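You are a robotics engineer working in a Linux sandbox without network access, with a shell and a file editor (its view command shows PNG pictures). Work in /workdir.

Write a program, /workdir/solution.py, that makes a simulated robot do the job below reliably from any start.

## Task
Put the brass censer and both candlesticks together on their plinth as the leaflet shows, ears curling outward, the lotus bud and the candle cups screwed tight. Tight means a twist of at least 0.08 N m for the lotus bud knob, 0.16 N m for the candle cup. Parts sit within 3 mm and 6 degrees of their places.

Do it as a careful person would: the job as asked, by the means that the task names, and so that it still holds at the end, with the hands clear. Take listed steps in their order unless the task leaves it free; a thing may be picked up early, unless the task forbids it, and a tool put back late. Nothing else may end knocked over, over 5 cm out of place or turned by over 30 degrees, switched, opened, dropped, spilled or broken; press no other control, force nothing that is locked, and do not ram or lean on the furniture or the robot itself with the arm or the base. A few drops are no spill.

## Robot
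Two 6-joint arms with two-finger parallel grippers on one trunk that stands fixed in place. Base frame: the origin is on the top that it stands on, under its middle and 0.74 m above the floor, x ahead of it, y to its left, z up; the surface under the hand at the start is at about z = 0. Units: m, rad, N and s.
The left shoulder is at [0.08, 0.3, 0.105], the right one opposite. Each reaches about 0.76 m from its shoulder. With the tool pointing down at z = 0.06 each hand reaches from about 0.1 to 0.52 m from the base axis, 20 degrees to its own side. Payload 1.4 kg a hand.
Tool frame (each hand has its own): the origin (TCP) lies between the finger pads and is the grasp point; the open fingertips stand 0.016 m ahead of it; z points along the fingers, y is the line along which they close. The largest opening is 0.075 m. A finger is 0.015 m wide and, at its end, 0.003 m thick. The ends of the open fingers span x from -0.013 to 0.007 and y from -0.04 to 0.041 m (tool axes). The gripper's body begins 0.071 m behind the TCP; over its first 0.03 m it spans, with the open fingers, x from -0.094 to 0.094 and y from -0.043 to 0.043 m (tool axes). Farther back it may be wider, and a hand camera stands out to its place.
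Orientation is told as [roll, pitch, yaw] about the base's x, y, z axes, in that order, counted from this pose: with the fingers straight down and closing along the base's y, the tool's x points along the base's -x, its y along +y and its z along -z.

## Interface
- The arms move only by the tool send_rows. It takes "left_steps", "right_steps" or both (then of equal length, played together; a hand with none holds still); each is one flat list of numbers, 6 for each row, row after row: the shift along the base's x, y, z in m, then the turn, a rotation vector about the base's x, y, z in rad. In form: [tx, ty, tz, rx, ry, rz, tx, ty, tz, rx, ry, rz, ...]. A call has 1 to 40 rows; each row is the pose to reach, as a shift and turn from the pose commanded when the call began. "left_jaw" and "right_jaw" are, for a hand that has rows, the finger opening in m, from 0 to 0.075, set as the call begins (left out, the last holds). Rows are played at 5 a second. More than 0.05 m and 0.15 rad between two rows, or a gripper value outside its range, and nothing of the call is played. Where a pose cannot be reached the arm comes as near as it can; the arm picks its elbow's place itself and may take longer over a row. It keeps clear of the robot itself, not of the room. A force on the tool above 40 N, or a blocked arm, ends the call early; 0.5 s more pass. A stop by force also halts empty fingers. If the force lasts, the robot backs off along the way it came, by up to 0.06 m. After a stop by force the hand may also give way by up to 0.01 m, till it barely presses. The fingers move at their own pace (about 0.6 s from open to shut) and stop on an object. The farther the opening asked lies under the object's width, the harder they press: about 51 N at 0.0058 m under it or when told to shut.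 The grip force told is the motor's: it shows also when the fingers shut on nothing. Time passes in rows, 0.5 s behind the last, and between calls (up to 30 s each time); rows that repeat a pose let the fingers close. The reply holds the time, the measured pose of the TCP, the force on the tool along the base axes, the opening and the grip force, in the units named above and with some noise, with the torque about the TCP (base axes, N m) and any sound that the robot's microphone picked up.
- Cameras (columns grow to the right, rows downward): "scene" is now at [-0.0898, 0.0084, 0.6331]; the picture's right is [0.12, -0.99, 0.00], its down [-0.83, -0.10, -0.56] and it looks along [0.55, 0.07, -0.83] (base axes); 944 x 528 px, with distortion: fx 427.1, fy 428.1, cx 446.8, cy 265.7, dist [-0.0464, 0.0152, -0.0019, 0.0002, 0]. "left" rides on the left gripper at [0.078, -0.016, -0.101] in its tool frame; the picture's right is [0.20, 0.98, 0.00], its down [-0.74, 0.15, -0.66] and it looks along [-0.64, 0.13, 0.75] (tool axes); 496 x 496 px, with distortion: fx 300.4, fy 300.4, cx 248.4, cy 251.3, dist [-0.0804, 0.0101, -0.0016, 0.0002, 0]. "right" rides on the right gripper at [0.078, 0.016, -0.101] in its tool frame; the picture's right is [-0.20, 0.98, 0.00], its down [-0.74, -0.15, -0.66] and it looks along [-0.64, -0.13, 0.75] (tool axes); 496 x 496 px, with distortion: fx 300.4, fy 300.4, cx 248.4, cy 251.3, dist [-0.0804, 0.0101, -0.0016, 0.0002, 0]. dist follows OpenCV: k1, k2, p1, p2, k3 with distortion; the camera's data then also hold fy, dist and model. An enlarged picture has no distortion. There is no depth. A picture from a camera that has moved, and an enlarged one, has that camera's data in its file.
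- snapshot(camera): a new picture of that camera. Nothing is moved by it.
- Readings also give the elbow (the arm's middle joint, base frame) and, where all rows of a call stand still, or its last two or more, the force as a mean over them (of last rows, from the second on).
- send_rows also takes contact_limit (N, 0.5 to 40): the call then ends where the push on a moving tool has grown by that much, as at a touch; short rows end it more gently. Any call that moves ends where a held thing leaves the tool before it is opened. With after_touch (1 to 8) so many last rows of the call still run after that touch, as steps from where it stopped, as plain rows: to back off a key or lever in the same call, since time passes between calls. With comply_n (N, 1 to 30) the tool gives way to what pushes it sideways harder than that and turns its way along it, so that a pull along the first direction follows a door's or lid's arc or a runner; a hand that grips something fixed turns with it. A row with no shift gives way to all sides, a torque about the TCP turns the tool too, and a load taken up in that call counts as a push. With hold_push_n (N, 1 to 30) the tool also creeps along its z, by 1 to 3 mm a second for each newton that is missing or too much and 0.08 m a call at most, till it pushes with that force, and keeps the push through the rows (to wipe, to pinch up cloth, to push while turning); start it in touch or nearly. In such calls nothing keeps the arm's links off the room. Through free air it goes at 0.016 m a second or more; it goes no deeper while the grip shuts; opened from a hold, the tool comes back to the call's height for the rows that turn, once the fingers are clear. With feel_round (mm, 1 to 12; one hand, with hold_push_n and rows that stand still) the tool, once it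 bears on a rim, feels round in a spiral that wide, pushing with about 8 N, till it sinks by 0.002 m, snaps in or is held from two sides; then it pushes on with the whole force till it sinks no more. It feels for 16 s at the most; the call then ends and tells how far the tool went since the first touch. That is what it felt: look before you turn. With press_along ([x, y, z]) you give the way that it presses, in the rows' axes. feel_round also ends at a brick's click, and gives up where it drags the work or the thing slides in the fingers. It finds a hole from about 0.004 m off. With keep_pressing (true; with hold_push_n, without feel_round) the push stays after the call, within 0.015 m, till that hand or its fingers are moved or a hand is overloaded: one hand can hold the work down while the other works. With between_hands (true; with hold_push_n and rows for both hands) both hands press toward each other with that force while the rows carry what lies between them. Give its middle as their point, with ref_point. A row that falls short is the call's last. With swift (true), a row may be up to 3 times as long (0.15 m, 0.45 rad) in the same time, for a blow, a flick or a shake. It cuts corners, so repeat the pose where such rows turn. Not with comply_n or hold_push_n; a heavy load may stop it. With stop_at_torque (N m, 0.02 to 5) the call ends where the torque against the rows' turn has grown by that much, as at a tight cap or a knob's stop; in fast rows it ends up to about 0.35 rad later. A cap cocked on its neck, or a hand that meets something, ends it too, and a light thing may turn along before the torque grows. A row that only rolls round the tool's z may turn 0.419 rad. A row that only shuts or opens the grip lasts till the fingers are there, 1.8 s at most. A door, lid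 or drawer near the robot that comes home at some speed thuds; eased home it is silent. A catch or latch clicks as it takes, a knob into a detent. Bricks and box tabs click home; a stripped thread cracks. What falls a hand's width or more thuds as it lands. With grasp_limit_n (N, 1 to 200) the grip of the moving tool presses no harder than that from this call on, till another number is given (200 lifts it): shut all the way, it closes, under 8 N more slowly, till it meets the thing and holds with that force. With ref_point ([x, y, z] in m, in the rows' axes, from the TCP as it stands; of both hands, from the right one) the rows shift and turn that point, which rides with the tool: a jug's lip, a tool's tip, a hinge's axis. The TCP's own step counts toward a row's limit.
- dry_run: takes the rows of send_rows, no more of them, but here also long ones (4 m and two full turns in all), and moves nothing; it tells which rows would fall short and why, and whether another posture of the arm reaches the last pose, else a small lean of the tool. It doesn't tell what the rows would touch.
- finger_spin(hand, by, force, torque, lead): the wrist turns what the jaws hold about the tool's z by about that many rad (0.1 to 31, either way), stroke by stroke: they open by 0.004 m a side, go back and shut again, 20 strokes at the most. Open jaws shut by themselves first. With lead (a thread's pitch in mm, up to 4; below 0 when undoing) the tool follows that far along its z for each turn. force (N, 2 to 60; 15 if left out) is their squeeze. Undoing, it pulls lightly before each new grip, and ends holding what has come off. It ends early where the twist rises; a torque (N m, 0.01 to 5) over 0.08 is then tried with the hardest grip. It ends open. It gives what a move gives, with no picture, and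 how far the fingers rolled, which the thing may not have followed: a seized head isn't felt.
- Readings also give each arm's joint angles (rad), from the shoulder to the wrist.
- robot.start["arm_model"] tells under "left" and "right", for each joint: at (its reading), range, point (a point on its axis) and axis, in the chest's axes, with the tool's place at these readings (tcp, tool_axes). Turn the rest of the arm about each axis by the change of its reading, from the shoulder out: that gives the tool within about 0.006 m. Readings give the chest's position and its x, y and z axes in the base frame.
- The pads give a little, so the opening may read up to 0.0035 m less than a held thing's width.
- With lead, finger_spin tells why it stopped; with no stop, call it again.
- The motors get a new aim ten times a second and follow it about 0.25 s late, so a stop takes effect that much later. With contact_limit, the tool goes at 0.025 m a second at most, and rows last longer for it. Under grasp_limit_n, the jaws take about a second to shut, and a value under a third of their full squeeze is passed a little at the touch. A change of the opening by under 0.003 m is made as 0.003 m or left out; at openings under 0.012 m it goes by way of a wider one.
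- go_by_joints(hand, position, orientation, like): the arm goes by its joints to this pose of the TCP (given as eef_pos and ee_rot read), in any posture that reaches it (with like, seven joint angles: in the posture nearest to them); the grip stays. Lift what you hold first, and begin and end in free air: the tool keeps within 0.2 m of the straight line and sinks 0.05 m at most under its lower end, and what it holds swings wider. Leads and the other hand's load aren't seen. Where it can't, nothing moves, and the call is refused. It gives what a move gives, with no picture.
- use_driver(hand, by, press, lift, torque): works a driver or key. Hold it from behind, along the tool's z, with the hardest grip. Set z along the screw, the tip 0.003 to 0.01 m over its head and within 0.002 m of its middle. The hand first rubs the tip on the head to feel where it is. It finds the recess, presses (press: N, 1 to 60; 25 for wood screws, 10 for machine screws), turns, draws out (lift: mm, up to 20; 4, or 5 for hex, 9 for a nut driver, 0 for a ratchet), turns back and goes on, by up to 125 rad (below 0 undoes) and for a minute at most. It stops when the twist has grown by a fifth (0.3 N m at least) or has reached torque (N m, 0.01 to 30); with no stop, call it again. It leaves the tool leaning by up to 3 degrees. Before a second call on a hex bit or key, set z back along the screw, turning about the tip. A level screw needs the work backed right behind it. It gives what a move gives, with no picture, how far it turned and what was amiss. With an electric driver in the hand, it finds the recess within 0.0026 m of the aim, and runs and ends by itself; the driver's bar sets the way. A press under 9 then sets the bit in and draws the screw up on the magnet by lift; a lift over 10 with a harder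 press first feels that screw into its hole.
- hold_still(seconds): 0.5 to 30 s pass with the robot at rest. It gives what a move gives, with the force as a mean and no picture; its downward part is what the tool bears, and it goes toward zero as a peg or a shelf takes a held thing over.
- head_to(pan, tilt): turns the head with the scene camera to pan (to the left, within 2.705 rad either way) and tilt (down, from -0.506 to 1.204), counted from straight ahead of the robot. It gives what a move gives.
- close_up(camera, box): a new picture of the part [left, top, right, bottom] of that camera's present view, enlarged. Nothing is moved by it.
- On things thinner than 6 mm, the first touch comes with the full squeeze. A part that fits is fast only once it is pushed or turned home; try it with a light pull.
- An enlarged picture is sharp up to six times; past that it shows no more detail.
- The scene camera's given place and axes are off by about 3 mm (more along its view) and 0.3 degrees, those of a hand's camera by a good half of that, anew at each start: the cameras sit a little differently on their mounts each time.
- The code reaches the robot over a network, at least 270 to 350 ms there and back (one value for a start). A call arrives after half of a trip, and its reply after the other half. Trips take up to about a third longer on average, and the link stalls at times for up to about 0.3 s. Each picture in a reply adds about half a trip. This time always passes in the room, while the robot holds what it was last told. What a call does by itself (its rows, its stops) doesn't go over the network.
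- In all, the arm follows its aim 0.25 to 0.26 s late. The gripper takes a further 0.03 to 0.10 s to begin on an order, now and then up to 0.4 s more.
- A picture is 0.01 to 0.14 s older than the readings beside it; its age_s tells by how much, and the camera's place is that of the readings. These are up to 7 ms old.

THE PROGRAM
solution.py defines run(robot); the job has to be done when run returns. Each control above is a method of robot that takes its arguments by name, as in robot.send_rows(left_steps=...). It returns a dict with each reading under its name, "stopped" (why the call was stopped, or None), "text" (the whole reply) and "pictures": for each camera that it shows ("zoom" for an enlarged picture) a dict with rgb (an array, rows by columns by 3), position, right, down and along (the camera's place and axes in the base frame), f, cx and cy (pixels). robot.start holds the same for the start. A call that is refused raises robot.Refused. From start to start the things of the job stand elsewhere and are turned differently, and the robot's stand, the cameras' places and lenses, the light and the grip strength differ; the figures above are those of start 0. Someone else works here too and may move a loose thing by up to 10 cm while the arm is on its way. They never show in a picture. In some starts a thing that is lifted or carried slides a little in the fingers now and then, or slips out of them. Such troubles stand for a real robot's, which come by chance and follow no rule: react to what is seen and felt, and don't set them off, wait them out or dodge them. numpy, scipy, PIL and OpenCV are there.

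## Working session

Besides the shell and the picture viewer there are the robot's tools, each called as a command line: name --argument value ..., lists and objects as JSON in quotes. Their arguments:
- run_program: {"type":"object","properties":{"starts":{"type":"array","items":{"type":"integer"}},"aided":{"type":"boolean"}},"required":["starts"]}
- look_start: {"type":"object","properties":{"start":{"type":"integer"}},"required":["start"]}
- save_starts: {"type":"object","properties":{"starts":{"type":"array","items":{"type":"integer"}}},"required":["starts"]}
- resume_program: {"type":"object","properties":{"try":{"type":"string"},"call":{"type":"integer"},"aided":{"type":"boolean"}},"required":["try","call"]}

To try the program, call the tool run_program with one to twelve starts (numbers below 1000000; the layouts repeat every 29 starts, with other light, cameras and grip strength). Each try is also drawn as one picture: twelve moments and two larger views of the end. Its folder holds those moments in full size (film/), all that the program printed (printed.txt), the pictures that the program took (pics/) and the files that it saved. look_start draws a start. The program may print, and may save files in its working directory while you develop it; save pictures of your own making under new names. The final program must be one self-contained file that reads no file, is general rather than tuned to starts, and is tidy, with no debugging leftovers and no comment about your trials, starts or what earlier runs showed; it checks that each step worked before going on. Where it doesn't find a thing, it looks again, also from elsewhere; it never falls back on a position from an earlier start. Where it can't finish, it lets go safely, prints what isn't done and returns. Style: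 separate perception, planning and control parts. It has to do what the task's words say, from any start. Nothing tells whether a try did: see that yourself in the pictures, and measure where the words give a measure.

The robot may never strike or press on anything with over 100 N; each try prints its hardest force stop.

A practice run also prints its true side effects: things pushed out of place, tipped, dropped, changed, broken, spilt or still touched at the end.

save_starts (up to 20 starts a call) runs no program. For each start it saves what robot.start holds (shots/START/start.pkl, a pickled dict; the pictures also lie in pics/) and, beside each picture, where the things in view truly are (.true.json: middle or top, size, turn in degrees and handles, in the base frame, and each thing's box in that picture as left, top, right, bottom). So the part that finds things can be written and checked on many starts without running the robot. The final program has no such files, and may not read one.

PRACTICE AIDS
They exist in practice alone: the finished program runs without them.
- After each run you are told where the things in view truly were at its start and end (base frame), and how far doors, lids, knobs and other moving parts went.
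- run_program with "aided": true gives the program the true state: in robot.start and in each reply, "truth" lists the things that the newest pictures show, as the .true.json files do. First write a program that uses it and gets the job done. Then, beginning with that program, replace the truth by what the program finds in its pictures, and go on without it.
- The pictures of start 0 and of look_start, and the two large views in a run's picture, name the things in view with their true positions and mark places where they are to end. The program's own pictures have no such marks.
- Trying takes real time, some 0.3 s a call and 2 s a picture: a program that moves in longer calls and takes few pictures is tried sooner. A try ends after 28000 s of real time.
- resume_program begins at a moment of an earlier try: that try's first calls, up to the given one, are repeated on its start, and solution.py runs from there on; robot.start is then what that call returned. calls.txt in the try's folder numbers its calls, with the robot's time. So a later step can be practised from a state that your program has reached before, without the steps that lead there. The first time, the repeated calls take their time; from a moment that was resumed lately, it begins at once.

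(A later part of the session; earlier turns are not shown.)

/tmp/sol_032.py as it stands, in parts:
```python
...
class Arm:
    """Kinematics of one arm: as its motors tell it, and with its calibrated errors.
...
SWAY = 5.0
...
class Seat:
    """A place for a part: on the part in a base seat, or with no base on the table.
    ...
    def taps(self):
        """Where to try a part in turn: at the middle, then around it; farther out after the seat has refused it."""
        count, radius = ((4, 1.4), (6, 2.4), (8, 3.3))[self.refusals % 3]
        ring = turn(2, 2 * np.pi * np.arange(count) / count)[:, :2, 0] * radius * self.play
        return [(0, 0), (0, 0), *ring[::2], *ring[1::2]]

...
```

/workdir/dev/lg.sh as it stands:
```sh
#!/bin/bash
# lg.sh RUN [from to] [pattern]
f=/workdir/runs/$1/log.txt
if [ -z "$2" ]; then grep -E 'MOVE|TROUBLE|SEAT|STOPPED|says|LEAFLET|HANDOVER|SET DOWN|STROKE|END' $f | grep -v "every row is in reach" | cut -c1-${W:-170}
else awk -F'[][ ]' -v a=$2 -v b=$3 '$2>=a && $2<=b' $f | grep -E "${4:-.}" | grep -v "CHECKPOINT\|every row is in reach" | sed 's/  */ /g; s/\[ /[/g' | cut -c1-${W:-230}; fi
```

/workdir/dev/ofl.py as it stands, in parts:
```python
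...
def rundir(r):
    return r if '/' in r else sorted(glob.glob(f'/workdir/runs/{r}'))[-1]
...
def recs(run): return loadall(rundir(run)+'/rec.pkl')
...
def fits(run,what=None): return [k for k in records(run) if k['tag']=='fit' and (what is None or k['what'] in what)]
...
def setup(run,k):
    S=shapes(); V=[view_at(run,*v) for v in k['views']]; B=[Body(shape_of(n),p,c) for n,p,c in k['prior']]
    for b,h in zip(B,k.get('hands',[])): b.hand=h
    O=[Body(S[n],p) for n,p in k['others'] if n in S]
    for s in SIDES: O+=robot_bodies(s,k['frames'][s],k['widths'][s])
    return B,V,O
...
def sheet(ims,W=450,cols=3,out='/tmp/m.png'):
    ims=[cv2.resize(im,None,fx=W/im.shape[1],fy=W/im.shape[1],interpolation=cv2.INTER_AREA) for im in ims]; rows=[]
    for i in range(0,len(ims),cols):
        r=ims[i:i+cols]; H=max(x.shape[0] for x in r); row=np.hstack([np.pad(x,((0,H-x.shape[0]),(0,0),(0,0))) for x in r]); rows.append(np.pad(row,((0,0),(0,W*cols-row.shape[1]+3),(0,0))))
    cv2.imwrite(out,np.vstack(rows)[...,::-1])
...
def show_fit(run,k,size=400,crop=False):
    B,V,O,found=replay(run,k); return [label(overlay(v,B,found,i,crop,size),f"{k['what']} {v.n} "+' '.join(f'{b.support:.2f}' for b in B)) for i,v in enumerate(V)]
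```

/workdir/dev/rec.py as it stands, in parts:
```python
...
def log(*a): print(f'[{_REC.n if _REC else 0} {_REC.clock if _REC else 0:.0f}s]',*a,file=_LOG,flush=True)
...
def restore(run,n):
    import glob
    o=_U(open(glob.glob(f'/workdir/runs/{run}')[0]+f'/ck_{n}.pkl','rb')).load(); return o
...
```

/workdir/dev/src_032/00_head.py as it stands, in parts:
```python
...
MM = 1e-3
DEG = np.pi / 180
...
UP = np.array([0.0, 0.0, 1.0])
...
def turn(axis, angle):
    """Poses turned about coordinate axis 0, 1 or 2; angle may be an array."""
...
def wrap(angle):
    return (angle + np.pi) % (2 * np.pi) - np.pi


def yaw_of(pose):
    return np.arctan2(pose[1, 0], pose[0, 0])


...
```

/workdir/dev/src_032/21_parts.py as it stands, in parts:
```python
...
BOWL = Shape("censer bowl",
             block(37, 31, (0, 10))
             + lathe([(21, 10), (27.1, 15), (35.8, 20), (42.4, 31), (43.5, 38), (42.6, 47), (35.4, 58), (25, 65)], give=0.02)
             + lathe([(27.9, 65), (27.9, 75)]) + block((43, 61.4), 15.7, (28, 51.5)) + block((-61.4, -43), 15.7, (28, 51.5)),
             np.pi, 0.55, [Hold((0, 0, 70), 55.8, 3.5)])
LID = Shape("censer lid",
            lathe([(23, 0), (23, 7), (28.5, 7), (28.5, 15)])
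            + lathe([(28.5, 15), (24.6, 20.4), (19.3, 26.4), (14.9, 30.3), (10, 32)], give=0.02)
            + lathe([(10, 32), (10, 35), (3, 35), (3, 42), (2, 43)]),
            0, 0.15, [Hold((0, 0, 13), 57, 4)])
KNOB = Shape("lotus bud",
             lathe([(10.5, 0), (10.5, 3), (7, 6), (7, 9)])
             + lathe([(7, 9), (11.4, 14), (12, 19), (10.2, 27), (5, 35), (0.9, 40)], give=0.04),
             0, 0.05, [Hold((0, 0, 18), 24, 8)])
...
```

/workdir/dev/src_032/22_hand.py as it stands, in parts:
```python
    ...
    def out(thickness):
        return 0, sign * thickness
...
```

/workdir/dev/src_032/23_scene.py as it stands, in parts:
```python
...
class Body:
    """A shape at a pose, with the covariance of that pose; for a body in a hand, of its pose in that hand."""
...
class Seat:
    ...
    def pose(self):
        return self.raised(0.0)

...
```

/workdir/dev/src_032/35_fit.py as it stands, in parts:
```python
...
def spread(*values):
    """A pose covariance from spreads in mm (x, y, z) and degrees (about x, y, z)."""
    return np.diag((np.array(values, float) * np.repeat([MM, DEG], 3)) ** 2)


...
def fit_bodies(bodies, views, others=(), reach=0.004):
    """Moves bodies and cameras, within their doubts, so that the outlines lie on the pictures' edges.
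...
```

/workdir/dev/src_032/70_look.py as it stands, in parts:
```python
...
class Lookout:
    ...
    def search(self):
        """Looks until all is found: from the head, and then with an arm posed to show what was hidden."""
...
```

```bash
cd /workdir
for r in runs/032_start*; do echo "== $r"; grep -E "TROUBLE|SET DOWN|HANDOVER|SLID|left the tool" $r/log.txt | cut -c1-110; done; ls runs/032_start89 runs/032_start89/film | head -40
```

```text
== runs/032_start100
[341 540s] SET DOWN [0.187 0.044 0.01 ]
[648 1174s] send_rows STOPPED stopped in row 6 (left hand): the held thing left the tool; the commanded pose i
[649 1175s] TROUBLE the fluted stem slipped out of the fingers
[1028 1886s] TROUBLE the candle cup is not where it was
== runs/032_start101
[276 420s] TROUBLE the left hand does not get at the censer lid this way
[282 424s] TROUBLE the left hand does not get at the censer lid this way
[621 1031s] HANDOVER 7.5 6 [ 0.397 -0.096  0.296]
[638 1060s] HANDOVER 5.4 0 [ 0.253 -0.034  0.248]
== runs/032_start107
[228 333s] TROUBLE the candlestick foot does not go into its seat
[781 1340s] TROUBLE the drip pan is not where it was
== runs/032_start112
[669 1142s] TROUBLE the fluted stem is not where it was
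[1233 2244s] TROUBLE the candle cup is not felt to be tight
== runs/032_start80
[314 497s] TROUBLE the lotus bud has shifted in the fingers
[314 497s] SET DOWN [ 0.146 -0.017  0.016]
[321 514s] TROUBLE the lotus bud has shifted in the fingers
[331 526s] SET DOWN [0.146 0.043 0.016]
[346 543s] TROUBLE things have been moved
[619 1107s] HANDOVER 5.7 2 [ 0.414 -0.033  0.32 ]
[874 1510s] TROUBLE the plain neck is not where it was
== runs/032_start86
[528 956s] HANDOVER 5.3 6 [ 0.258 -0.068  0.272]
[543 988s] HANDOVER 2.7 1 [0.41  0.076 0.287]
== runs/032_start89
[341 540s] send_rows STOPPED stopped in row 5 (left hand): the held thing left the tool; the commanded pose is
[342 541s] TROUBLE the lotus bud slipped out of the fingers
[613 1105s] HANDOVER 5.0 6 [ 0.284 -0.01   0.356]
[629 1135s] HANDOVER 2.3 1 [ 0.281 -0.005  0.294]
[729 1327s] HANDOVER 5.0 1 [ 0.225 -0.045  0.333]
[744 1354s] HANDOVER 2.3 0 [ 0.375 -0.135  0.26 ]
[851 1508s] TROUBLE the fluted stem does not go into its seat
== runs/032_start93
[157 254s] SLID [ 0.0006 -0.0025] 0.0048 0.0101
[198 320s] TROUBLE things have been moved
[202 324s] TROUBLE things have been moved
[585 1067s] HANDOVER 5.2 6 [0.243 0.053 0.321]
[601 1099s] HANDOVER 2.6 1 [0.389 0.075 0.316]
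[658 1206s] send_rows STOPPED stopped in row 6 (left hand): the held thing left the tool; the commanded pose i
[659 1207s] TROUBLE the fluted stem slipped out of the fingers
== runs/032_start97
[298 482s] TROUBLE the lotus bud is not where it was
[557 992s] HANDOVER 6.7 3 [ 0.338 -0.028  0.219]
== runs/032_start98
runs/032_start89:
calls.txt
ck_1014.pkl
ck_1031.pkl
ck_1053.pkl
ck_1067.pkl
ck_107.pkl
ck_1107.pkl
ck_1214.pkl
ck_1229.pkl
ck_124.pkl
ck_1266.pkl
ck_1425.pkl
ck_148.pkl
ck_163.pkl
ck_186.pkl
ck_200.pkl
ck_223.pkl
ck_237.pkl
ck_276.pkl
ck_290.pkl
ck_328.pkl
ck_342.pkl
ck_363.pkl
ck_388.pkl
ck_527.pkl
ck_543.pkl
ck_597.pkl
ck_613.pkl
ck_629.pkl
ck_645.pkl
ck_672.pkl
ck_688.pkl
ck_713.pkl
ck_729.pkl
ck_744.pkl
ck_762.pkl
ck_851.pkl
ck_895.pkl
ck_910.pkl
```

View /workdir/runs/032_start89/film.png

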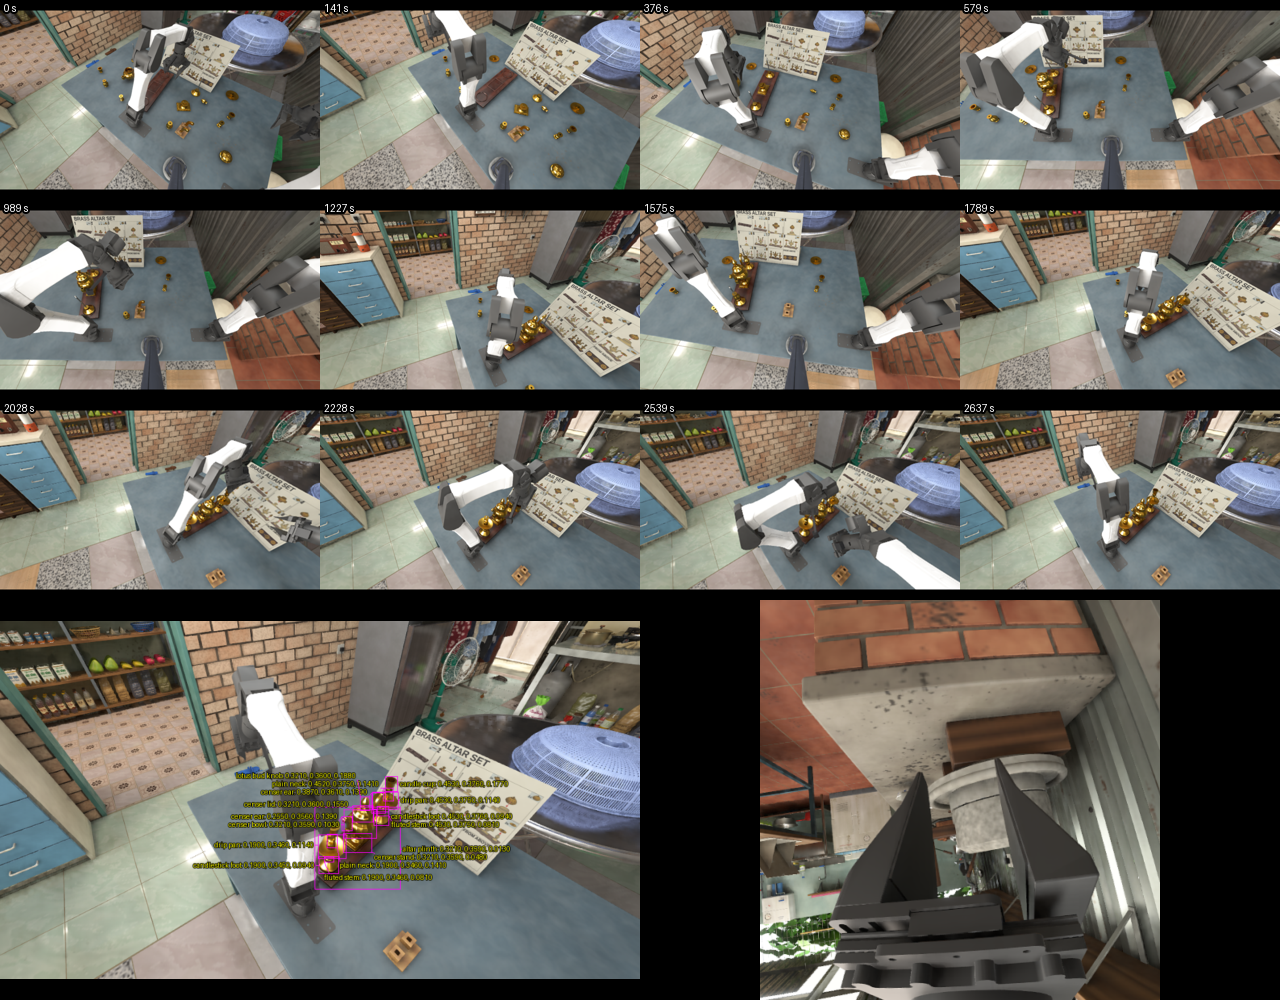

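```bash
cd /workdir && cat > /tmp/y1.py <<'EOF'
exec(open('/workdir/dev/ofl.py').read())
import re
for run in sys.argv[1:]:
    L=open(rundir(run)+'/log.txt').read().split('\n'); out=[]
    cks=[int(l.split()[3]) for l in L if 'CHECKPOINT' in l]
    seats=[int(l.split()[0][1:]) for l in L if re.search('SEAT (censer ear|censer bowl)',l)]
    for n in seats+[cks[-1]]:
        ck=min(c for c in cks if c>=n); sc=restore(run,ck).scene
        b=[s for s in sc.seats if s.shape is BOWL][0].part
        out.append(round(wrap(2*(yaw_of(b.pose)-yaw_of(sc.plinth.part.pose)))/2/DEG,1))
    print(run,[float(x) for x in out])
EOF
python3 /tmp/y1.py 032_start112 032_start107 032_start98 032_start89 032_start101 032_start97 032_start100 032_start86 032_start93 032_start80; echo "truth at end: -3 -3 +1 -4 -2 -3 -2 0 -2 -3"; cat dev/rec.py | head -70
```

```text
032_start112 [0.2, -3.0, -2.9, -2.9]
032_start107 [0.3, -0.0, -2.9, -2.9]
032_start98 [-0.0, 0.6, 0.4, 0.4]
032_start89 [-0.6, -3.7, -4.1, -4.1]
032_start101 [0.4, -2.4, -3.6, -3.6]
032_start97 [-0.5, -1.9, -3.3, -3.3]
032_start100 [-0.1, -0.4, -2.1, -2.1]
032_start86 [0.1, -0.2, -0.0, -0.0]
032_start93 [0.1, -2.3, -3.3, -3.3]
032_start80 [0.3, -3.7, -2.1, -2.1]
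truth at end: -3 -3 +1 -4 -2 -3 -2 0 -2 -3
import pickle, time, traceback
np.set_printoptions(precision=4,suppress=True,linewidth=200)
_LOG=open('log.txt','w')
_REC=None
def log(*a): print(f'[{_REC.n if _REC else 0} {_REC.clock if _REC else 0:.0f}s]',*a,file=_LOG,flush=True)
class Recorder:
    def __init__(s,robot):
        global _REC; _REC=s
        s._r=robot; s.start=robot.start; s.Refused=robot.Refused; s.n=0; s.f=open('rec.pkl','wb'); s.truth=robot.start.get('truth'); s.clock=0
    def __getattr__(s,name):
        def f(**k):
            r=getattr(s._r,name)(**k); s.n+=1; s.clock=r.get('clock',s.clock)
            if r.get('truth'): s.truth=r['truth']
            pickle.dump(dict(n=s.n,name=name,args=k,reply={a:b for a,b in r.items() if a!='pictures'},npic=len(r['pictures'])),s.f); s.f.flush()
            extra=[l for l in r['text'].split('\n') if not l.startswith(('left_','right_','chest','clock','head pan','truth')) and 'joints allow' not in l]
            if r['stopped'] or (extra and name not in('snapshot','close_up')): log(name,'STOPPED' if r['stopped'] else 'says',r['stopped'],extra)
            return r
        return f
_VF=open('views.pkl','wb')
def keep(tag,view,**k):
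    pickle.dump(dict(tag=tag,n=getattr(view,'n',_REC.n),camera=view.camera,pose=view.pose,q=view.q,lag=view.lag,**k),_VF); _VF.flush()
import io
_SHAPES=lambda:{s.name:s for s in list(PARTS)+[PLINTH,EAR_POST,POST]}
class _P(pickle.Pickler):
    def persistent_id(s,o):
        if isinstance(o,Shape) and o.name in _SHAPES(): return ('shape',o.name)
        if isinstance(o,Recorder): return ('robot',)
        if isinstance(o,Hold):
            for sh in PARTS:
                if o in sh.holds: return ('hold',sh.name,sh.holds.index(o))
        if isinstance(o,View): return ('none',)
        if isinstance(o,np.ndarray) and o.ndim==3 and o.dtype==np.uint8: return ('img',o.shape)
class _U(pickle.Unpickler):
    def find_class(s,m,n): return globals()[n] if m=='solution_x' else super().find_class(m,n)
    def persistent_load(s,p): return _SHAPES()[p[1]] if p[0]=='shape' else _SHAPES()[p[1]].holds[p[2]] if p[0]=='hold' else _REC if p[0]=='robot' else np.zeros(p[1],np.uint8) if p[0]=='img' else None
def checkpoint(o,tag=''):
    import sys,types
    m=sys.modules.setdefault('solution_x',types.ModuleType('solution_x'))
    for k,c in list(globals().items()):
        if isinstance(c,type) and c.__module__==__name__ or isinstance(c,type) and c.__module__=='solution_x': c.__module__='solution_x'; setattr(m,k,c)
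    log('CHECKPOINT',_REC.n,tag); f=open(f'ck_{_REC.n}.pkl','wb'); _P(f).dump(o); f.close()
def restore(run,n):
    import glob
    o=_U(open(glob.glob(f'/workdir/runs/{run}')[0]+f'/ck_{n}.pkl','rb')).load(); return o
def mm(step): return (np.array(step)/np.repeat([MM,DEG],3)).round(1)

_view_of=Driver.view_of
def _vo(s,picture,camera):
    v=_view_of(s,picture,camera); v.n=_REC.n; return v
Driver.view_of=_vo
def truth_error(b):
    c=[np.array(t['centre']) for t in _REC.truth or [] if b.shape.name in t['name']]
    if not c: return ''
    e=min((b.middle-p for p in c),key=norm)
    return f'ERR{(e/MM).round(1)}' if norm(e)<0.03 else ''
def log_fit(L,tag,bodies,views,fitted,prior,without,reach):
    d=L.driver; found=fit_bodies.found
    pri=[(([(p.corners,p.look,p.give,p.round) for p in n.pieces] if not isinstance(n,str) else n),p,c) for n,p,c in prior]
    pickle.dump(dict(tag='fit',what=tag,n=_REC.n,views=[(v.n,v.camera,v.pose) for v in views],doubts=[v.doubt for v in views],hands=[b.hand for b in bodies],prior=pri,post=[b.pose for b in bodies],support=[b.support for b in bodies],reach=reach,
        others=[(b.shape.name,b.pose) for b in L.blockers([*bodies,*without]) if b.shape.look!='robot'],frames={s:d.frames(s) for s in SIDES},widths={s:d.width(s) for s in SIDES},gains=d.rig.gains),_VF); _VF.flush()
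    def S(a): return np.array2string(a,separator=' ',max_line_width=200).replace('  ',' ').replace('  ',' ')
    log('  ',tag,' | '.join(f"{b.shape.name[-5:]} {S(mm(difference(b.pose,p[1])))} {b.support:.2f} "+','.join(f'{len(found[k][0])}:{found[k][1].mean():.2f}' for k in found if k[1]==i)+' '+truth_error(b) for i,(b,p) in enumerate(zip(bodies,prior))),
        *[f'cam{S(mm(difference(w.pose,v.pose))[:3])}' for v,w in zip(views,fitted) if v.camera!='scene'])
def after_survey(job):
    sc=job.scene; checkpoint(job,'survey')
    L=[b for b in sc.fixtures if b.shape.name=='leaflet']
    log('LEAFLET',[(b.pose[:3,3].round(3),round(yaw_of(b.pose)/DEG),b.shape.low.round(3),b.shape.high.round(3)) for b in L],'MISSING',[s.name for s in sc.missing()])
    if L and _REC.truth:
        P=apply(L[0].pose,L[0].shape.corners); job.lookout.face(P.mean(0),200); keep('leaflet',job.driver.close_up('scene',P,0.0))
```

```bash
cd /workdir && W=190 dev/lg.sh 032_start112 1100 1265 | grep -v "settle\|scan\|CHECK\| grip \|doubt\|inspect" | cut -c1-190 | tail -42
```

```text
[1176 2059s] SEAT candle cup [0.4 0.4 0.3] 0.3
[1180 2070s] shut 0.0333 51.0
[1181 2076s] turn 16.0 0.20800000000000002 270 195 0 [-2. -1.1 -1. ] 0.4 None [0.8, 0.0, 14.1] [-0.17, -0.05, 0.03] 0.0333
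[1184 2083s] shut 0.0327 51.0
[1185 2090s] turn 16.0 0.20800000000000002 270 195 1 [-1.2 -0.9 -2.3] 0.6 None [-0.1, -0.8, 12.4] [-0.19, -0.09, 0.16] 0.0327
[1188 2097s] shut 0.0327 50.8
[1189 2106s] turn 16.0 0.20800000000000002 270 195 1 [-2.8 -0.9 -1.7] 1.1 None [-0.3, -2.3, 12.4] [-0.03, -0.14, 0.21] 0.0327
[1192 2113s] shut 0.033 51.1
[1193 2124s] turn 16.0 0.20800000000000002 270 195 1 [-1.7 -1.1 -2.4] 0.6 None [-0.8, -3.1, 11.1] [0.01, -0.28, 0.2] 0.0327
[1196 2131s] shut 0.0327 51.1
[1197 2134s] send_rows STOPPED stopped in row 6 (right hand): the torque grew by the amount asked; the commanded pose is now the measured one ['stopped in row 6 (right hand): the torque grew
[1198 2135s] turn 16.0 0.20800000000000002 270 195 65 [-2.5 -1.7 -2. ] 1.3 stopped in row 6 (right hand): the torque grew by the amount asked; the commanded pose is now the measured one [-1.
[1200 2139s] shut 0.033 50.8
[1201 2149s] turn 16.0 0.20800000000000002 270 195 1 [-0.6 -1.1 -3.1] 0.8 None [0.4, -1.7, 11.4] [-0.13, -0.19, 0.15] 0.0327
[1204 2156s] shut 0.033 51.2
[1205 2165s] turn 16.0 0.20800000000000002 270 195 1 [-1. -1.9 -2.9] 0.9 None [-0.2, -2.7, 14.0] [-0.19, -0.12, 0.19] 0.0327
[1208 2172s] shut 0.0327 51.1
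[1209 2175s] send_rows STOPPED stopped in row 5 (right hand): the torque grew by the amount asked; the commanded pose is now the measured one ['stopped in row 5 (right hand): the torque grew
[1210 2176s] turn 16.0 0.20800000000000002 270 195 67 [-1.8 -2.6 -1.3] 1.3 stopped in row 5 (right hand): the torque grew by the amount asked; the commanded pose is now the measured one [0.0
[1212 2180s] shut 0.033 51.0
[1213 2189s] turn 16.0 0.20800000000000002 270 195 1 [-0.8 -1.8 -2.9] 0.4 None [0.4, -2.0, 11.9] [-0.14, -0.11, 0.25] 0.0327
[1216 2196s] shut 0.033 50.6
[1217 2204s] turn 16.0 0.20800000000000002 270 195 1 [-1.7 -0.9 -2.5] 0.7 None [1.4, -0.8, 12.2] [-0.15, -0.1, 0.23] 0.0327
[1220 2211s] shut 0.0327 51.1
[1221 2220s] turn 16.0 0.20800000000000002 270 195 1 [-2.5 -1.1 -2. ] 0.5 None [0.6, -1.8, 12.6] [-0.15, -0.01, 0.21] 0.0327
[1224 2227s] shut 0.033 50.9
[1225 2236s] turn 16.0 0.20800000000000002 270 195 1 [-0.7 -1.1 -3. ] 0.7 None [0.0, -0.9, 12.1] [0.01, -0.13, 0.14] 0.0327
[1233 2244s] SEAT candle cup [0.8 -0.1 0.3] 0.3
[1233 2244s] TROUBLE the candle cup is not felt to be tight
[1233 2244s] STROKE right 16.0 30 [225. 270. 195.] 6.1
[1237 2257s] watch left [0.08 0.16 0.09]
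[1241 2264s] SEAT candle cup [0.6 -0.1 0.2] 0.2
[1245 2275s] shut 0.0327 51.3
[1246 2276s] send_rows STOPPED stopped in row 3 (right hand): the torque grew by the amount asked; the commanded pose is now the measured one ['stopped in row 3 (right hand): the torque grew
[1247 2277s] turn 16.0 0.20800000000000002 270 195 71 [-1. -1.4 -1.7] 0.8 stopped in row 3 (right hand): the torque grew by the amount asked; the commanded pose is now the measured one [0.0,
[1249 2281s] shut 0.0327 50.8
[1250 2284s] send_rows STOPPED stopped in row 6 (right hand): the torque grew by the amount asked; the commanded pose is now the measured one ['stopped in row 6 (right hand): the torque grew
[1251 2285s] turn 16.0 0.20800000000000002 270 195 66 [-1.6 -2.3 -2. ] 1.2 stopped in row 6 (right hand): the torque grew by the amount asked; the commanded pose is now the measured one [-1.
[1253 2289s] shut 0.033 51.0
[1254 2298s] turn 16.0 0.35200000000000004 270 195 1 [-0.5 0.1 -2.9] 0.8 None [0.0, -1.2, 12.3] [-0.1, -0.06, 0.17] 0.0327
[1262 2306s] SEAT candle cup [0.6 -0.1 0.3] 0.3
[1265 2318s] END [] cpu 133.510706759
```

```bash
cd /workdir && cat > /tmp/s2.py <<'EOF'
import glob,re,collections
for f in sorted(glob.glob('/workdir/runs/028_*/log.txt')+glob.glob('/workdir/runs/03[02]_*/log.txt')):
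    out=[];cur=None
    for l in open(f):
        m=re.search(r'STROKE (\w+) ([\d.]+) (\d+)',l)
        if m:
            cur=None
            if float(m.group(2))>10: cur=[m.group(1)[0]+m.group(3)+':']; out.append(cur)
        m=re.search(r' turn (16|20|24)\.0 ([\d.]+) (-?\d+) (-?\d+) (-?\d+) .*\[([^\[]*)\] \[([^\[]*)\] [\d.]+$',l.strip())
        if m and cur is not None:
            mz=float(m.group(7).split(',')[2]); fz=float(m.group(6).split(',')[2])
            cur.append(('S' if 'stopped' in l else f'{mz*100:.0f}')+('!' if float(m.group(2))>0.3 or abs(float(m.group(2))-0.176)<0.001 else ''))
    print(f.split('/')[-2][:3]+f.split('start')[1].split('/')[0],' | '.join(' '.join(c) for c in out))
EOF
python3 /tmp/s2.py
```

```text
02826 l23: S S 16! | l23: 3 S S S 24! | l23: 7 7 6 11 S S 23!
02831 l23: 2 -2 13 S S S! | l30: 0 22 S S 35! | l38: 15 S S 27!
02839 l23: 0 11 S S 18! | r23: 22 S S 23! | l23: 4 S S S 26!
02842 r23: S S 20! | l23: S S 16! | r23: S S S 25!
02848 r23: S S 21! | r23: 8 S S S 20! | r23: 7 5 24 S S 18!
02849 l23: 5 5 8 S 15 S S 16!
02852 l23: 7 13 S S 19! | l23: S S S 11! | r23: 2 S S 22!
02853 l23: 5 6 S S S 21! | l23: 7 S S S 21! | l23: S 28 S S 27!
02854 r23: S S 6!
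02857 l23: S S 10! | r23: S S S 28! | l23: 6 S S S 21!
03055 l23: 4 4 S S S 19! | l23: S S S 18! | l23: 4 8 S S S 25!
03060 l23: 5 2 S S S 23!
03068 l23: S S 18! | r23: 24 S S 27! | l23: 3 25 S S 30!
03069 r23: S S S! | r23: S S 27! | r23: -6 S S S 31!
03071 r23: S S S! | l23: S S S! | r23: S S S 20!
03072 l23: S S S! | l23: 7 18 S S 27! | l30: 2 S S S 21!
03077 r23: S S 23! | l23: S S 23! | r23: 3 21 S S 22!
03078 l23: 0 6 4 S S S 25!
03083 r30: S S 11!
03091 l23: S S 17! | l23: S S S 25! | l23: 6 7 S S 32!
032100 r23: S S S! | l23: S S 22! | r23: S S 19!
032101 l23: S S S! | l23: S S 22! | l30: S S 30!
032107 l23: 16 S S 15! | l23: S S 18! | l23: 7 25 S 20 S S 29!
032112 r30: S S 18! | r23: S S 16! | r30: 3 16 21 20 S 15 19 S 25 23 21 14 | r30: S S 17!
03280 l23: S S 20! | r23: S S 16! | l23: S S 16!
03286 l23: S S S! | r23: S S 23! | l23: 3 16 S S 26!
03289 l23: 8 6 S S S 20! | l30: 1 23 S S 23! | l38: S S S 25!
03293 l23: S S 24! | r23: 6 S S 19! | l23: S S 29!
03297 l23: S S S! | r23: 33 S S 28! | l23: 3 21 S S 26!
03298 r23: S S S! | r23: S S 34! | r23: 2 20 S S 19!
```

```bash
cd /workdir && cat > /tmp/y2.py <<'EOF'
exec(open('/workdir/dev/ofl.py').read())
import re
for run in sys.argv[1:]:
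    L=open(rundir(run)+'/log.txt').read().split('\n'); ev=[(int(l.split()[0][1:]),'<'+l.split('SEAT ')[1].split()[1]+'>') for l in L if re.search('SEAT (censer ear|censer bowl|censer lid)',l)]
    ev+=[(int(l.split()[0][1:]),'home') for l in L if ' home ' in l]+[(int(l.split()[0][1:]),'STROKE') for l in L if 'STROKE' in l]
    last=None; end=max(n for n,e in ev if 'ear' in e); n0=min(n for n,e in ev if 'bowl' in e)
    for r in recs(run):
        T=r['reply'].get('truth') or []
        b=[t for t in T if 'bowl' in t['name']]; p=[t for t in T if 'plinth' in t['name']]
        if b and p:
            y=(b[0]['yaw']-p[0]['yaw']+90)%180-90
            if y!=last: ev.append((r['n'],f'{y:.0f}deg')); last=y
    print(run,' '.join(f'{n}:{e}' for n,e in sorted(ev) if n0<=n<=end+30))
EOF
python3 /tmp/y2.py 032_start107 032_start100 032_start97 032_start80 032_start101 032_start89
```

```text
032_start107 335:<bowl> 366:home 375:<lid> 403:home 412:STROKE 430:0deg 482:-1deg 527:STROKE 540:-2deg 552:-4deg 638:-3deg 639:home 645:<ear> 681:home 687:<ear>
032_start100 287:<bowl> 316:home 325:<lid> 348:home 383:home 394:STROKE 443:-1deg 492:STROKE 513:-2deg 552:home 558:<ear> 590:home 596:<ear>
032_start97 252:<bowl> 282:home 291:<lid> 348:home 359:STROKE 385:-1deg 429:-2deg 458:STROKE 475:-1deg 534:home 540:<ear> 591:-3deg 591:home 603:home 611:home 617:<ear>
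032_start80 255:<bowl> 283:0deg 283:home 292:<lid> 338:home 369:home 415:home 426:STROKE 460:-1deg 516:-3deg 525:STROKE 598:home 604:<ear> 651:home 671:home 688:home 694:<ear>
032_start101 267:<bowl> 314:home 347:home 354:<lid> 374:home 410:home 419:STROKE 465:-1deg 505:-2deg 508:-1deg 509:-2deg 534:STROKE 598:home 604:<ear> 671:home 677:<ear>
032_start89 276:<bowl> 319:home 328:<lid> 377:home 388:STROKE 401:-2deg 441:-3deg 443:-2deg 445:-3deg 486:STROKE 500:-4deg 502:-3deg 503:-4deg 506:-3deg 507:-4deg 519:-5deg 566:-4deg 591:home 597:<ear> 666:home 672:<ear>
```

```bash
cd /workdir && export OMP_NUM_THREADS=1; cat > /tmp/y3.py <<'EOF'
exec(open('/workdir/dev/ofl.py').read())
for a in sys.argv[1:]:
    run,n0,n1,tr=a.split(':'); seen=set(); L=open(rundir(run)+'/log.txt').read().split('\n'); cks=[int(l.split()[3]) for l in L if 'CHECKPOINT' in l]
    sc=restore(run,max(c for c in cks if c<=int(n0))).scene; bowl=[s for s in sc.seats if s.shape is BOWL][0].part; py=yaw_of(sc.plinth.part.pose); row=[]
    for k in fits(run):
        if int(n0)<=k['n']<=int(n1) and len(k['prior'])==2 and k['n'] not in seen:
            seen.add(k['n']); res=[]
            for extra in (0,2.0,4.0):
                B,V,O=setup(run,k)
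                for v,d in zip(V,k.get('doubts',[])): v.doubt=d
                j=np.r_[np.cross(UP,B[1].pose[:3,3]-bowl.pose[:3,3]),UP]; y0=yaw_of(B[1].pose)
                B[1].doubt=B[1].doubt+np.outer(j,j)*(extra*DEG)**2
                fit_bodies(B,V,O,k['reach']); res.append(f"{wrap(2*(yaw_of(B[1].pose)-py))/2/DEG:.1f}({B[1].support:.2f})")
            row.append(f"{k['n']}:{k['what'][0]} prior {wrap(2*(y0-py))/2/DEG:.1f} -> "+' '.join(res))
    print(run,'truth',tr); print('   '+'\n   '.join(row))
EOF
python3 /tmp/y3.py 032_start107:560:645:-3.5 032_start100:505:558:-2 032_start97:480:540:-1 030_start72:589:640:x
```

```text
032_start107 truth -3.5
   560:i prior 15.6 -> 15.6(0.82) 15.7(0.82) 15.6(0.82)
   586:g prior 0.7 -> 0.6(0.72) 0.6(0.72) 0.6(0.72)
   592:g prior 0.6 -> 0.7(0.70) 0.7(0.70) 0.7(0.69)
   600:g prior 0.7 -> 0.4(0.70) 0.1(0.70) 0.1(0.70)
   608:g prior 0.4 -> 0.6(0.69) 0.8(0.70) 0.6(0.70)
   614:g prior 0.6 -> 0.5(0.69) 0.4(0.70) 0.4(0.70)
   621:g prior 0.5 -> 0.4(0.69) 0.2(0.68) -0.0(0.68)
   629:g prior 0.4 -> 0.4(0.71) 0.1(0.70) 0.2(0.71)
   637:g prior 0.4 -> 0.3(0.69) -0.1(0.70) -0.0(0.70)
   645:i prior 0.3 -> -0.0(0.74) -0.0(0.74) -0.0(0.74)
032_start100 truth -2
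   521:i prior -14.8 -> -14.8(0.85) -14.7(0.85) -14.5(0.85)
   545:g prior 0.4 -> 0.3(0.73) -1.3(0.75) -1.4(0.75)
   550:g prior 0.3 -> 0.1(0.73) -0.7(0.74) -0.8(0.74)
   558:i prior 0.1 -> -0.4(0.73) -0.5(0.73) -0.5(0.73)
032_start97 truth -1
   487:i prior 14.5 -> 14.5(0.81) 14.5(0.81) 14.5(0.81)
   511:g prior -0.5 -> -1.7(0.78) -1.9(0.79) -1.9(0.79)
   520:g prior -1.7 -> -1.6(0.75) -1.6(0.75) -1.6(0.75)
   524:g prior -1.6 -> -1.6(0.74) -1.6(0.75) -1.6(0.75)
   532:g prior -1.6 -> -1.6(0.76) -1.6(0.76) -1.6(0.76)
   540:i prior -1.6 -> -1.9(0.76) -1.9(0.76) -1.9(0.76)
030_start72 truth x
   589:i prior 0.7 -> 0.7(0.79) 0.6(0.79) 0.4(0.79)
   614:g prior 1.0 -> 0.6(0.75) 0.6(0.75) 0.6(0.75)
   620:g prior 0.6 -> 0.9(0.71) 1.1(0.71) 1.1(0.71)
   626:g prior 0.9 -> 1.1(0.70) 1.1(0.70) 1.1(0.70)
   631:g prior 1.1 -> 0.8(0.71) 0.9(0.71) 1.0(0.71)
   638:g prior 0.8 -> 1.0(0.72) 1.1(0.71) 1.0(0.71)
```

```bash
cd /workdir && export OMP_NUM_THREADS=1; cat > /tmp/y4.py <<'EOF'
exec(open('/workdir/dev/ofl.py').read())
run=sys.argv[1]; ims=[]
for n in sys.argv[2:]:
    k=[k for k in fits(run) if k['n']==int(n)][0]; ims+=show_fit(run,k,520)
sheet(ims,520,3)
EOF
python3 /tmp/y4.py 032_start107 592 645; sed -n '/^def fit_bodies/,/^def [a-z_]*(/p' src/35_fit.py | head -90
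```

```text
def fit_bodies(bodies, views, others=(), reach=0.004):
    """Moves bodies and cameras, within their doubts, so that the outlines lie on the pictures' edges.

    reach is how far off a body may be. Sets each body's pose, doubt, shown (the share of its outline
    that is not hidden), support (the share of that which was found), borne_out (how well each point
    was found, in the views that agree) and evidence (by what length the found outline outweighs the
    rest). Returns copies of the views with their new poses and doubts.
    """
    views = [copy.copy(view) for view in views]
    things = list(bodies) + views
    priors = [thing.pose for thing in things]
    pairs = list(itertools.product(range(len(views)), range(len(bodies))))
    posed = 6 * len(things)
    stiffness = block_diag(*[np.linalg.inv(thing.doubt) for thing in things],
                           np.eye(len(pairs)), np.eye(len(pairs)) / 1.2 ** 2)
    extra, links = np.zeros(2 * len(pairs)), np.eye(len(stiffness))
    for v, b in pairs:
        if bodies[b].hand == views[v].camera:
            first = 6 * (len(bodies) + v)
            links[6 * b:6 * b + 6, first:first + 6] = -lever(shift(*views[v].eye), bodies[b].pose[:3, 3])
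    stiffness = links.T @ stiffness @ links
    normal, found = stiffness, {}
    for stage, (search, width) in enumerate(((0, 3.0), (6, 2.5), (4, 1.4), (3, 0.9))):
        sets = []
        for pair, (v, b) in enumerate(pairs):
            view, body = views[v], bodies[b]
            outline = Outline(view, body, [o for o in bodies if o is not body] + list(others))
            if len(outline) < 10:
                continue
            grow = max(1.0, outline.scale / 3500)
            if stage == 0:
                move, score = best_shift(view, outline, reach * outline.scale)
                offsets, weights = (outline.normals @ move)[:, None], np.full((len(outline), 1), float(score > 0.12))
            else:
                offsets, weights = edges_near(view, outline, int(search * grow))
            if stage < 2:
                offsets, weights = rough_edges(view, outline, reach * outline.scale, offsets, weights)
            sets.append((pair, outline, offsets, weights, width * grow))
        for _ in range(2 if stage == 0 else 4):
            away = np.r_[np.concatenate([difference(t.pose, p) for t, p in zip(things, priors)]), extra]
            normal, slope, found = stiffness.copy(), stiffness @ away, {}
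            for pair, outline, offsets, weights, sigma in sets:
                v, b = pairs[pair]
                view, body = views[v], bodies[b]
                places = apply(body.pose, outline.points)
                local = apply(inverse(view.pose), places)
                pull = np.c_[outline.normals, -(outline.normals * local[:, :2]).sum(1) / local[:, 2]]
                pull = (pull * view.focal[0] / local[:, 2:]) @ view.pose[:3, :3].T
                give = outline.give * abs((pull @ body.pose[:3, :3])[:, :2] * outline.points[:, :2]).sum(1)
                bias, swell, blur = pair, len(pairs) + pair, np.hypot(0.25, EDGE_BIAS * outline.scale)
                moved = ((view.pixels(places) - outline.pixels) * outline.normals).sum(1) + extra[bias] * blur
                misses = (moved + give * (extra[swell] - 1))[:, None] - offsets
                widths = np.hypot(sigma, give)[:, None] if stage else np.full((len(outline), 1), 1e3)
                odds = weights * np.exp(-0.5 * (misses / widths) ** 2)
                trust = odds.sum(1) / (odds.sum(1) + 0.12)
                miss = (odds * misses).sum(1) / (odds.sum(1) + 1e-9)
                noise = np.hypot(np.hypot(0.3 if stage else 1.5, ROUGHNESS[body.shape.look] * outline.scale), 0.8 * give)
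                weight = trust / noise ** 2 * EDGE_POINTS / max(len(outline), 100)
                rows = np.c_[pull, np.cross(places - body.pose[:3, 3], pull),
                             -pull, -np.cross(places - view.eye, pull), np.full(len(pull), blur), give]
                used = np.r_[6 * b + np.arange(6), 6 * (len(bodies) + v) + np.arange(6), posed + bias, posed + swell]
                normal[np.ix_(used, used)] += rows.T @ (rows * weight[:, None])
                slope[used] += rows.T @ (weight * miss)
                found[v, b] = outline, trust
            change = -np.linalg.solve(normal, slope)
            for thing, step in zip(things, change[:posed].reshape(-1, 6)):
                thing.pose = nudge(thing.pose, step)
            extra += change[posed:]
    covariance = np.linalg.inv(normal)
    for index, thing in enumerate(things):
        thing.doubt = covariance[6 * index:6 * index + 6, 6 * index:6 * index + 6]
    for b, body in enumerate(bodies):
        seen = [(outline, trust) for (_, own), (outline, trust) in found.items() if own == b]
        body.shown = max((len(outline) / outline.whole for outline, _ in seen), default=0.0)
        body.support = float(np.concatenate([trust for _, trust in seen]).mean()) if seen else 0.0
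        body.borne_out = np.concatenate([[]] + [trust for _, trust in seen if trust.mean() > 0.45])
        body.evidence = sum((trust - 0.55).sum() * outline.spacing for outline, trust in seen)
    fit_bodies.found = {k: (*v, None) for k, v in found.items()}  #D
    return views
```

View /tmp/m.png

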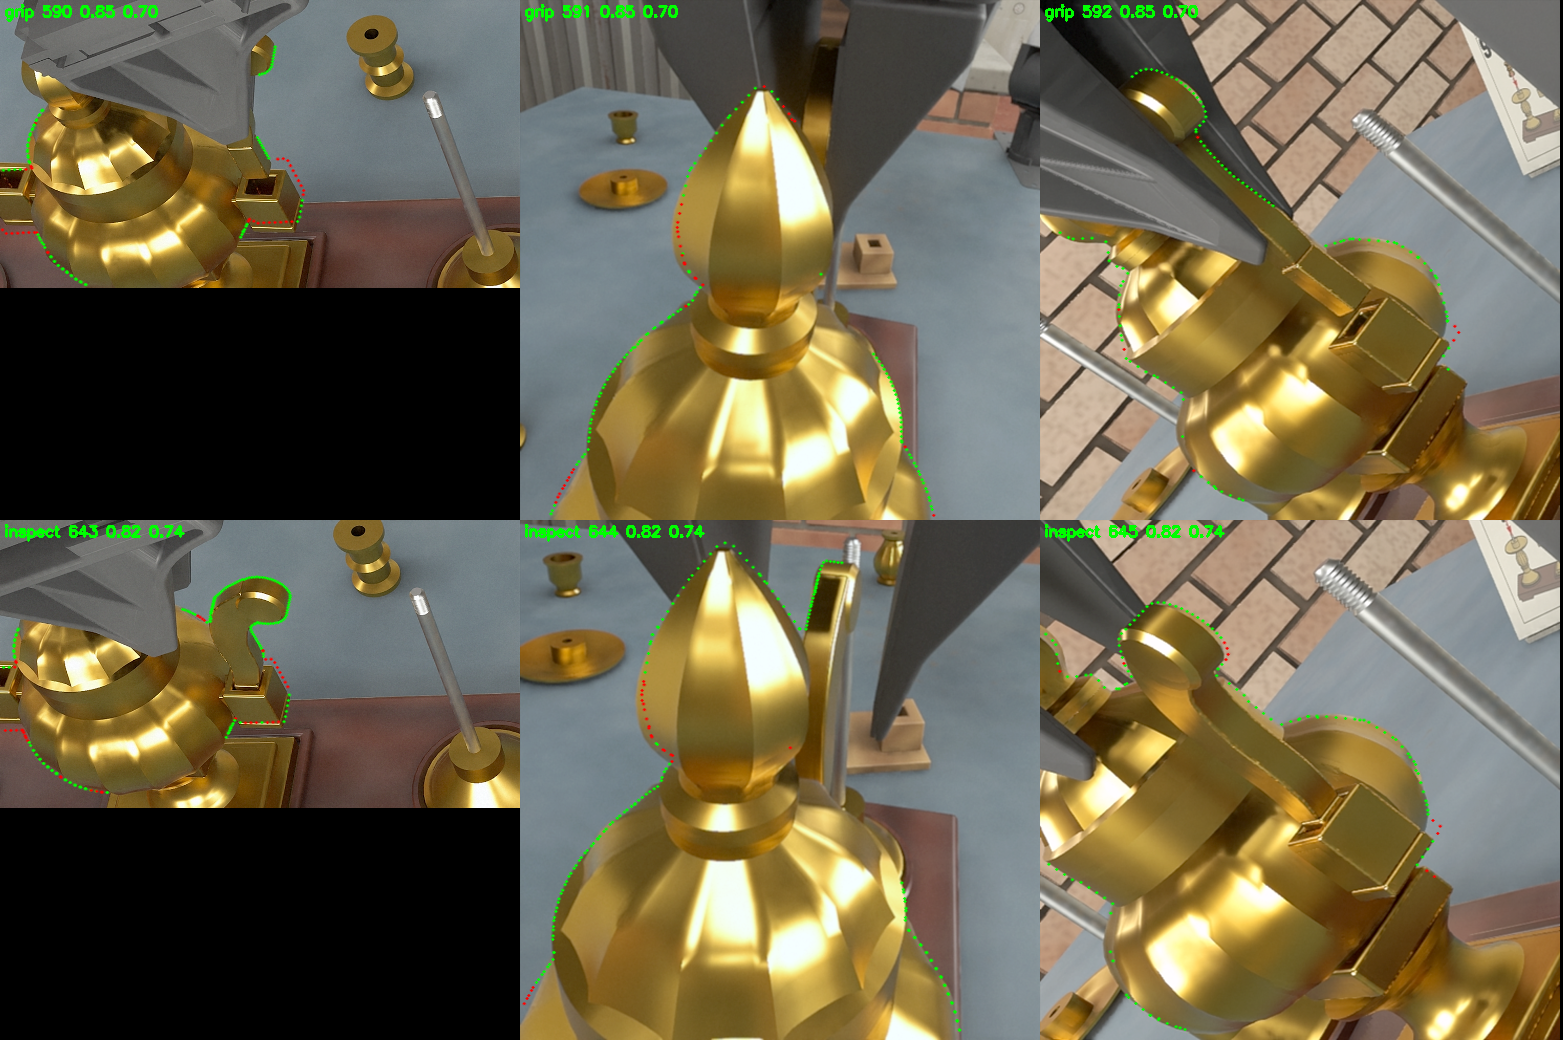

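```bash
cd /workdir && export OMP_NUM_THREADS=1; grep -n "^def merged" -A12 src/*.py | cut -c1-170; grep -n "^def spun" -A6 src/*.py | cut -c1-170; grep -n "^SURE\|^LIKELY" src/*.py; cat > /tmp/y5.py <<'EOF'
exec(open('/workdir/dev/ofl.py').read())
import re
for run in sys.argv[1:]:
    L=open(rundir(run)+'/log.txt').read().split('\n'); cks=[int(l.split()[3]) for l in L if 'CHECKPOINT' in l]
    n0=[int(l.split()[0][1:]) for l in L if 'MOVE censer ear' in l][0]
    sc=restore(run,n0).scene; bowl=[s for s in sc.seats if s.shape is BOWL][0].part; py=yaw_of(sc.plinth.part.pose)
    K=[k for k in fits(run) if k['n']>n0 and len(k['prior'])==2 and k['prior'][0][0]=='censer ear']; k=K[0]
    tr=None
    for r in recs(run)[:k['n']]:
        T=r['reply'].get('truth') or []; b=[t for t in T if 'bowl' in t['name']]; p=[t for t in T if 'plinth' in t['name']]
        if b and p: tr=(b[0]['yaw']-p[0]['yaw']+90)%180-90
    B,V,O=setup(run,k)
    for v,d in zip(V,k.get('doubts',[])): v.doubt=d
    others=O+[B[0]]+[s.part for s in sc.seats if s.shape in(LID,KNOB)]; row=[]
    for VV in (V,V[:1]):
        res=[]
        for yaw in (0,-2,2,-4,4):
            b=Body(BOWL,bowl.pose@turn(2,yaw*DEG),spread(1,1,0.2,0.1,0.1,1.5)); fit_bodies([b],VV,others,3*MM)
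            res.append((b.support,wrap(2*(yaw_of(b.pose)-py))/2/DEG))
        row.append(f'{max(res)[1]:5.1f} ['+' '.join(f'{y:.1f}:{s:.2f}' for s,y in res)+']')
    print(run[3:],'truth',tr,*row,flush=True)
EOF
python3 /tmp/y5.py 032_start107 032_start100 032_start97 032_start80 032_start101 032_start89 032_start112 032_start98 032_start86 032_start93 030_start72 030_start69 030_start77 030_start71 030_start55
```

```text
src/40_find.py:272:def merged(bodies, frame):
src/40_find.py-273-    """Several bodies as one, with its origin in frame."""
src/40_find.py-274-    pieces = [Piece(apply(inverse(frame) @ body.pose, piece.corners), piece.look, piece.give, piece.round)
src/40_find.py-275-              for body in bodies for piece in body.shape.pieces]
src/40_find.py-276-    return Body(Shape("stack", pieces), frame)
src/40_find.py-277-
src/40_find.py-278-
src/40_find.py-279-def table_plane(points, spreads):
src/40_find.py-280-    """The change of frame that lays measured points of the table top on z = 0."""
src/40_find.py-281-    rows, weights = np.c_[points[:, :2], np.ones(len(points))], 1 / spreads ** 2
src/40_find.py-282-    for _ in range(5):
src/40_find.py-283-        normal = rows.T @ (rows * weights[:, None]) + np.diag(np.array([0.4 * DEG, 0.4 * DEG, 5 * MM]) ** -2)
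src/40_find.py-284-        plane = np.linalg.solve(normal, rows.T @ (weights * points[:, 2]))
src/40_find.py:256:def spun(body, angle):
src/40_find.py-257-    """A body's pose turned about the vertical through its middle."""
src/40_find.py-258-    return shift(*body.middle) @ turn(2, angle) @ shift(*-body.middle) @ body.pose
src/40_find.py-259-
src/40_find.py-260-
src/40_find.py-261-def identify(view, place, radius, guesses, known):
src/40_find.py-262-    """The part that best explains a blob in an enlarged view; None if none does."""
src/40_find.py:5:SURE, LIKELY = 0.7, 0.5
_start107 truth -4.0  -4.0 [-0.2:0.64 -2.5:0.70 2.4:0.61 -4.0:0.78 4.3:0.58]  -4.0 [-0.5:0.55 -2.4:0.65 2.6:0.50 -4.0:0.78 4.7:0.47]
_start100 truth -2.0  -2.2 [-1.3:0.79 -2.2:0.81 0.3:0.72 -2.2:0.80 1.7:0.70]  -2.2 [-1.3:0.75 -2.2:0.79 0.3:0.62 -2.2:0.78 1.8:0.57]
_start97 truth -1.0  -1.8 [-1.8:0.83 -1.9:0.83 0.4:0.77 -2.8:0.80 2.2:0.70]  -1.9 [-1.8:0.80 -1.9:0.81 0.5:0.70 -2.9:0.75 1.9:0.66]
_start80 truth -3.0  -3.5 [-1.8:0.64 -3.5:0.77 0.3:0.60 -3.5:0.66 1.3:0.62]  -1.8 [-1.8:0.75 -3.5:0.75 0.1:0.63 -3.5:0.74 1.8:0.57]
_start101 truth -2.0  -3.2 [-0.8:0.79 -2.5:0.84 1.4:0.78 -3.2:0.84 4.1:0.71]  -2.3 [0.4:0.70 -2.3:0.80 2.4:0.68 -3.1:0.76 4.2:0.69]
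_start89 truth -5.0  -3.9 [-1.4:0.69 -3.9:0.73 0.7:0.65 -4.7:0.72 2.5:0.64]  -4.8 [-1.6:0.66 -4.2:0.85 0.5:0.57 -4.8:0.85 2.3:0.58]
_start112 truth -3.0  -3.0 [-2.1:0.70 -3.0:0.76 0.1:0.61 -3.0:0.76 2.4:0.60]  -3.0 [-1.9:0.67 -3.0:0.77 0.9:0.59 -3.0:0.77 2.3:0.52]
_start98 truth 1.0   0.6 [0.6:0.79 -2.0:0.70 0.6:0.78 -2.7:0.70 1.6:0.73]   0.6 [0.6:0.81 -1.8:0.63 0.6:0.80 -3.4:0.55 2.0:0.63]
_start86 truth 0.0  -0.2 [-0.2:0.78 -1.6:0.72 0.6:0.71 -3.8:0.68 3.1:0.62]  -0.1 [-0.1:0.76 -1.7:0.70 1.5:0.67 -3.7:0.64 3.1:0.59]
_start93 truth -2.0  -2.6 [-1.8:0.75 -2.6:0.81 0.2:0.68 -2.7:0.81 1.6:0.61]  -1.2 [-1.2:0.78 -2.6:0.77 0.9:0.64 -2.7:0.77 2.1:0.60]
_start72 truth -3.0   0.1 [1.2:0.76 0.1:0.76 2.2:0.74 -3.2:0.74 4.9:0.75]   2.8 [1.3:0.68 -0.3:0.71 2.8:0.73 -3.2:0.71 4.8:0.70]
_start69 truth -1.0  -0.6 [-0.6:0.79 -0.6:0.79 1.1:0.72 -2.8:0.70 3.2:0.66]  -0.6 [-0.6:0.79 -0.6:0.79 0.8:0.68 -3.1:0.61 2.5:0.58]
_start77 truth -3.0  -2.9 [-2.3:0.73 -2.8:0.75 0.2:0.63 -2.9:0.76 3.6:0.61]  -2.9 [-1.0:0.60 -2.8:0.68 0.7:0.53 -2.9:0.71 3.2:0.48]
_start71 truth -1.0  -1.3 [-0.3:0.67 -1.3:0.71 1.1:0.64 -2.3:0.70 4.0:0.62]  -1.4 [-0.3:0.71 -1.4:0.78 1.4:0.65 -2.3:0.76 4.2:0.56]
_start55 truth -3.0  -3.4 [-0.6:0.68 -3.4:0.83 0.8:0.63 -3.4:0.83 3.1:0.60]  -3.5 [-1.2:0.55 -2.6:0.65 1.6:0.47 -3.5:0.75 3.2:0.47]
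```

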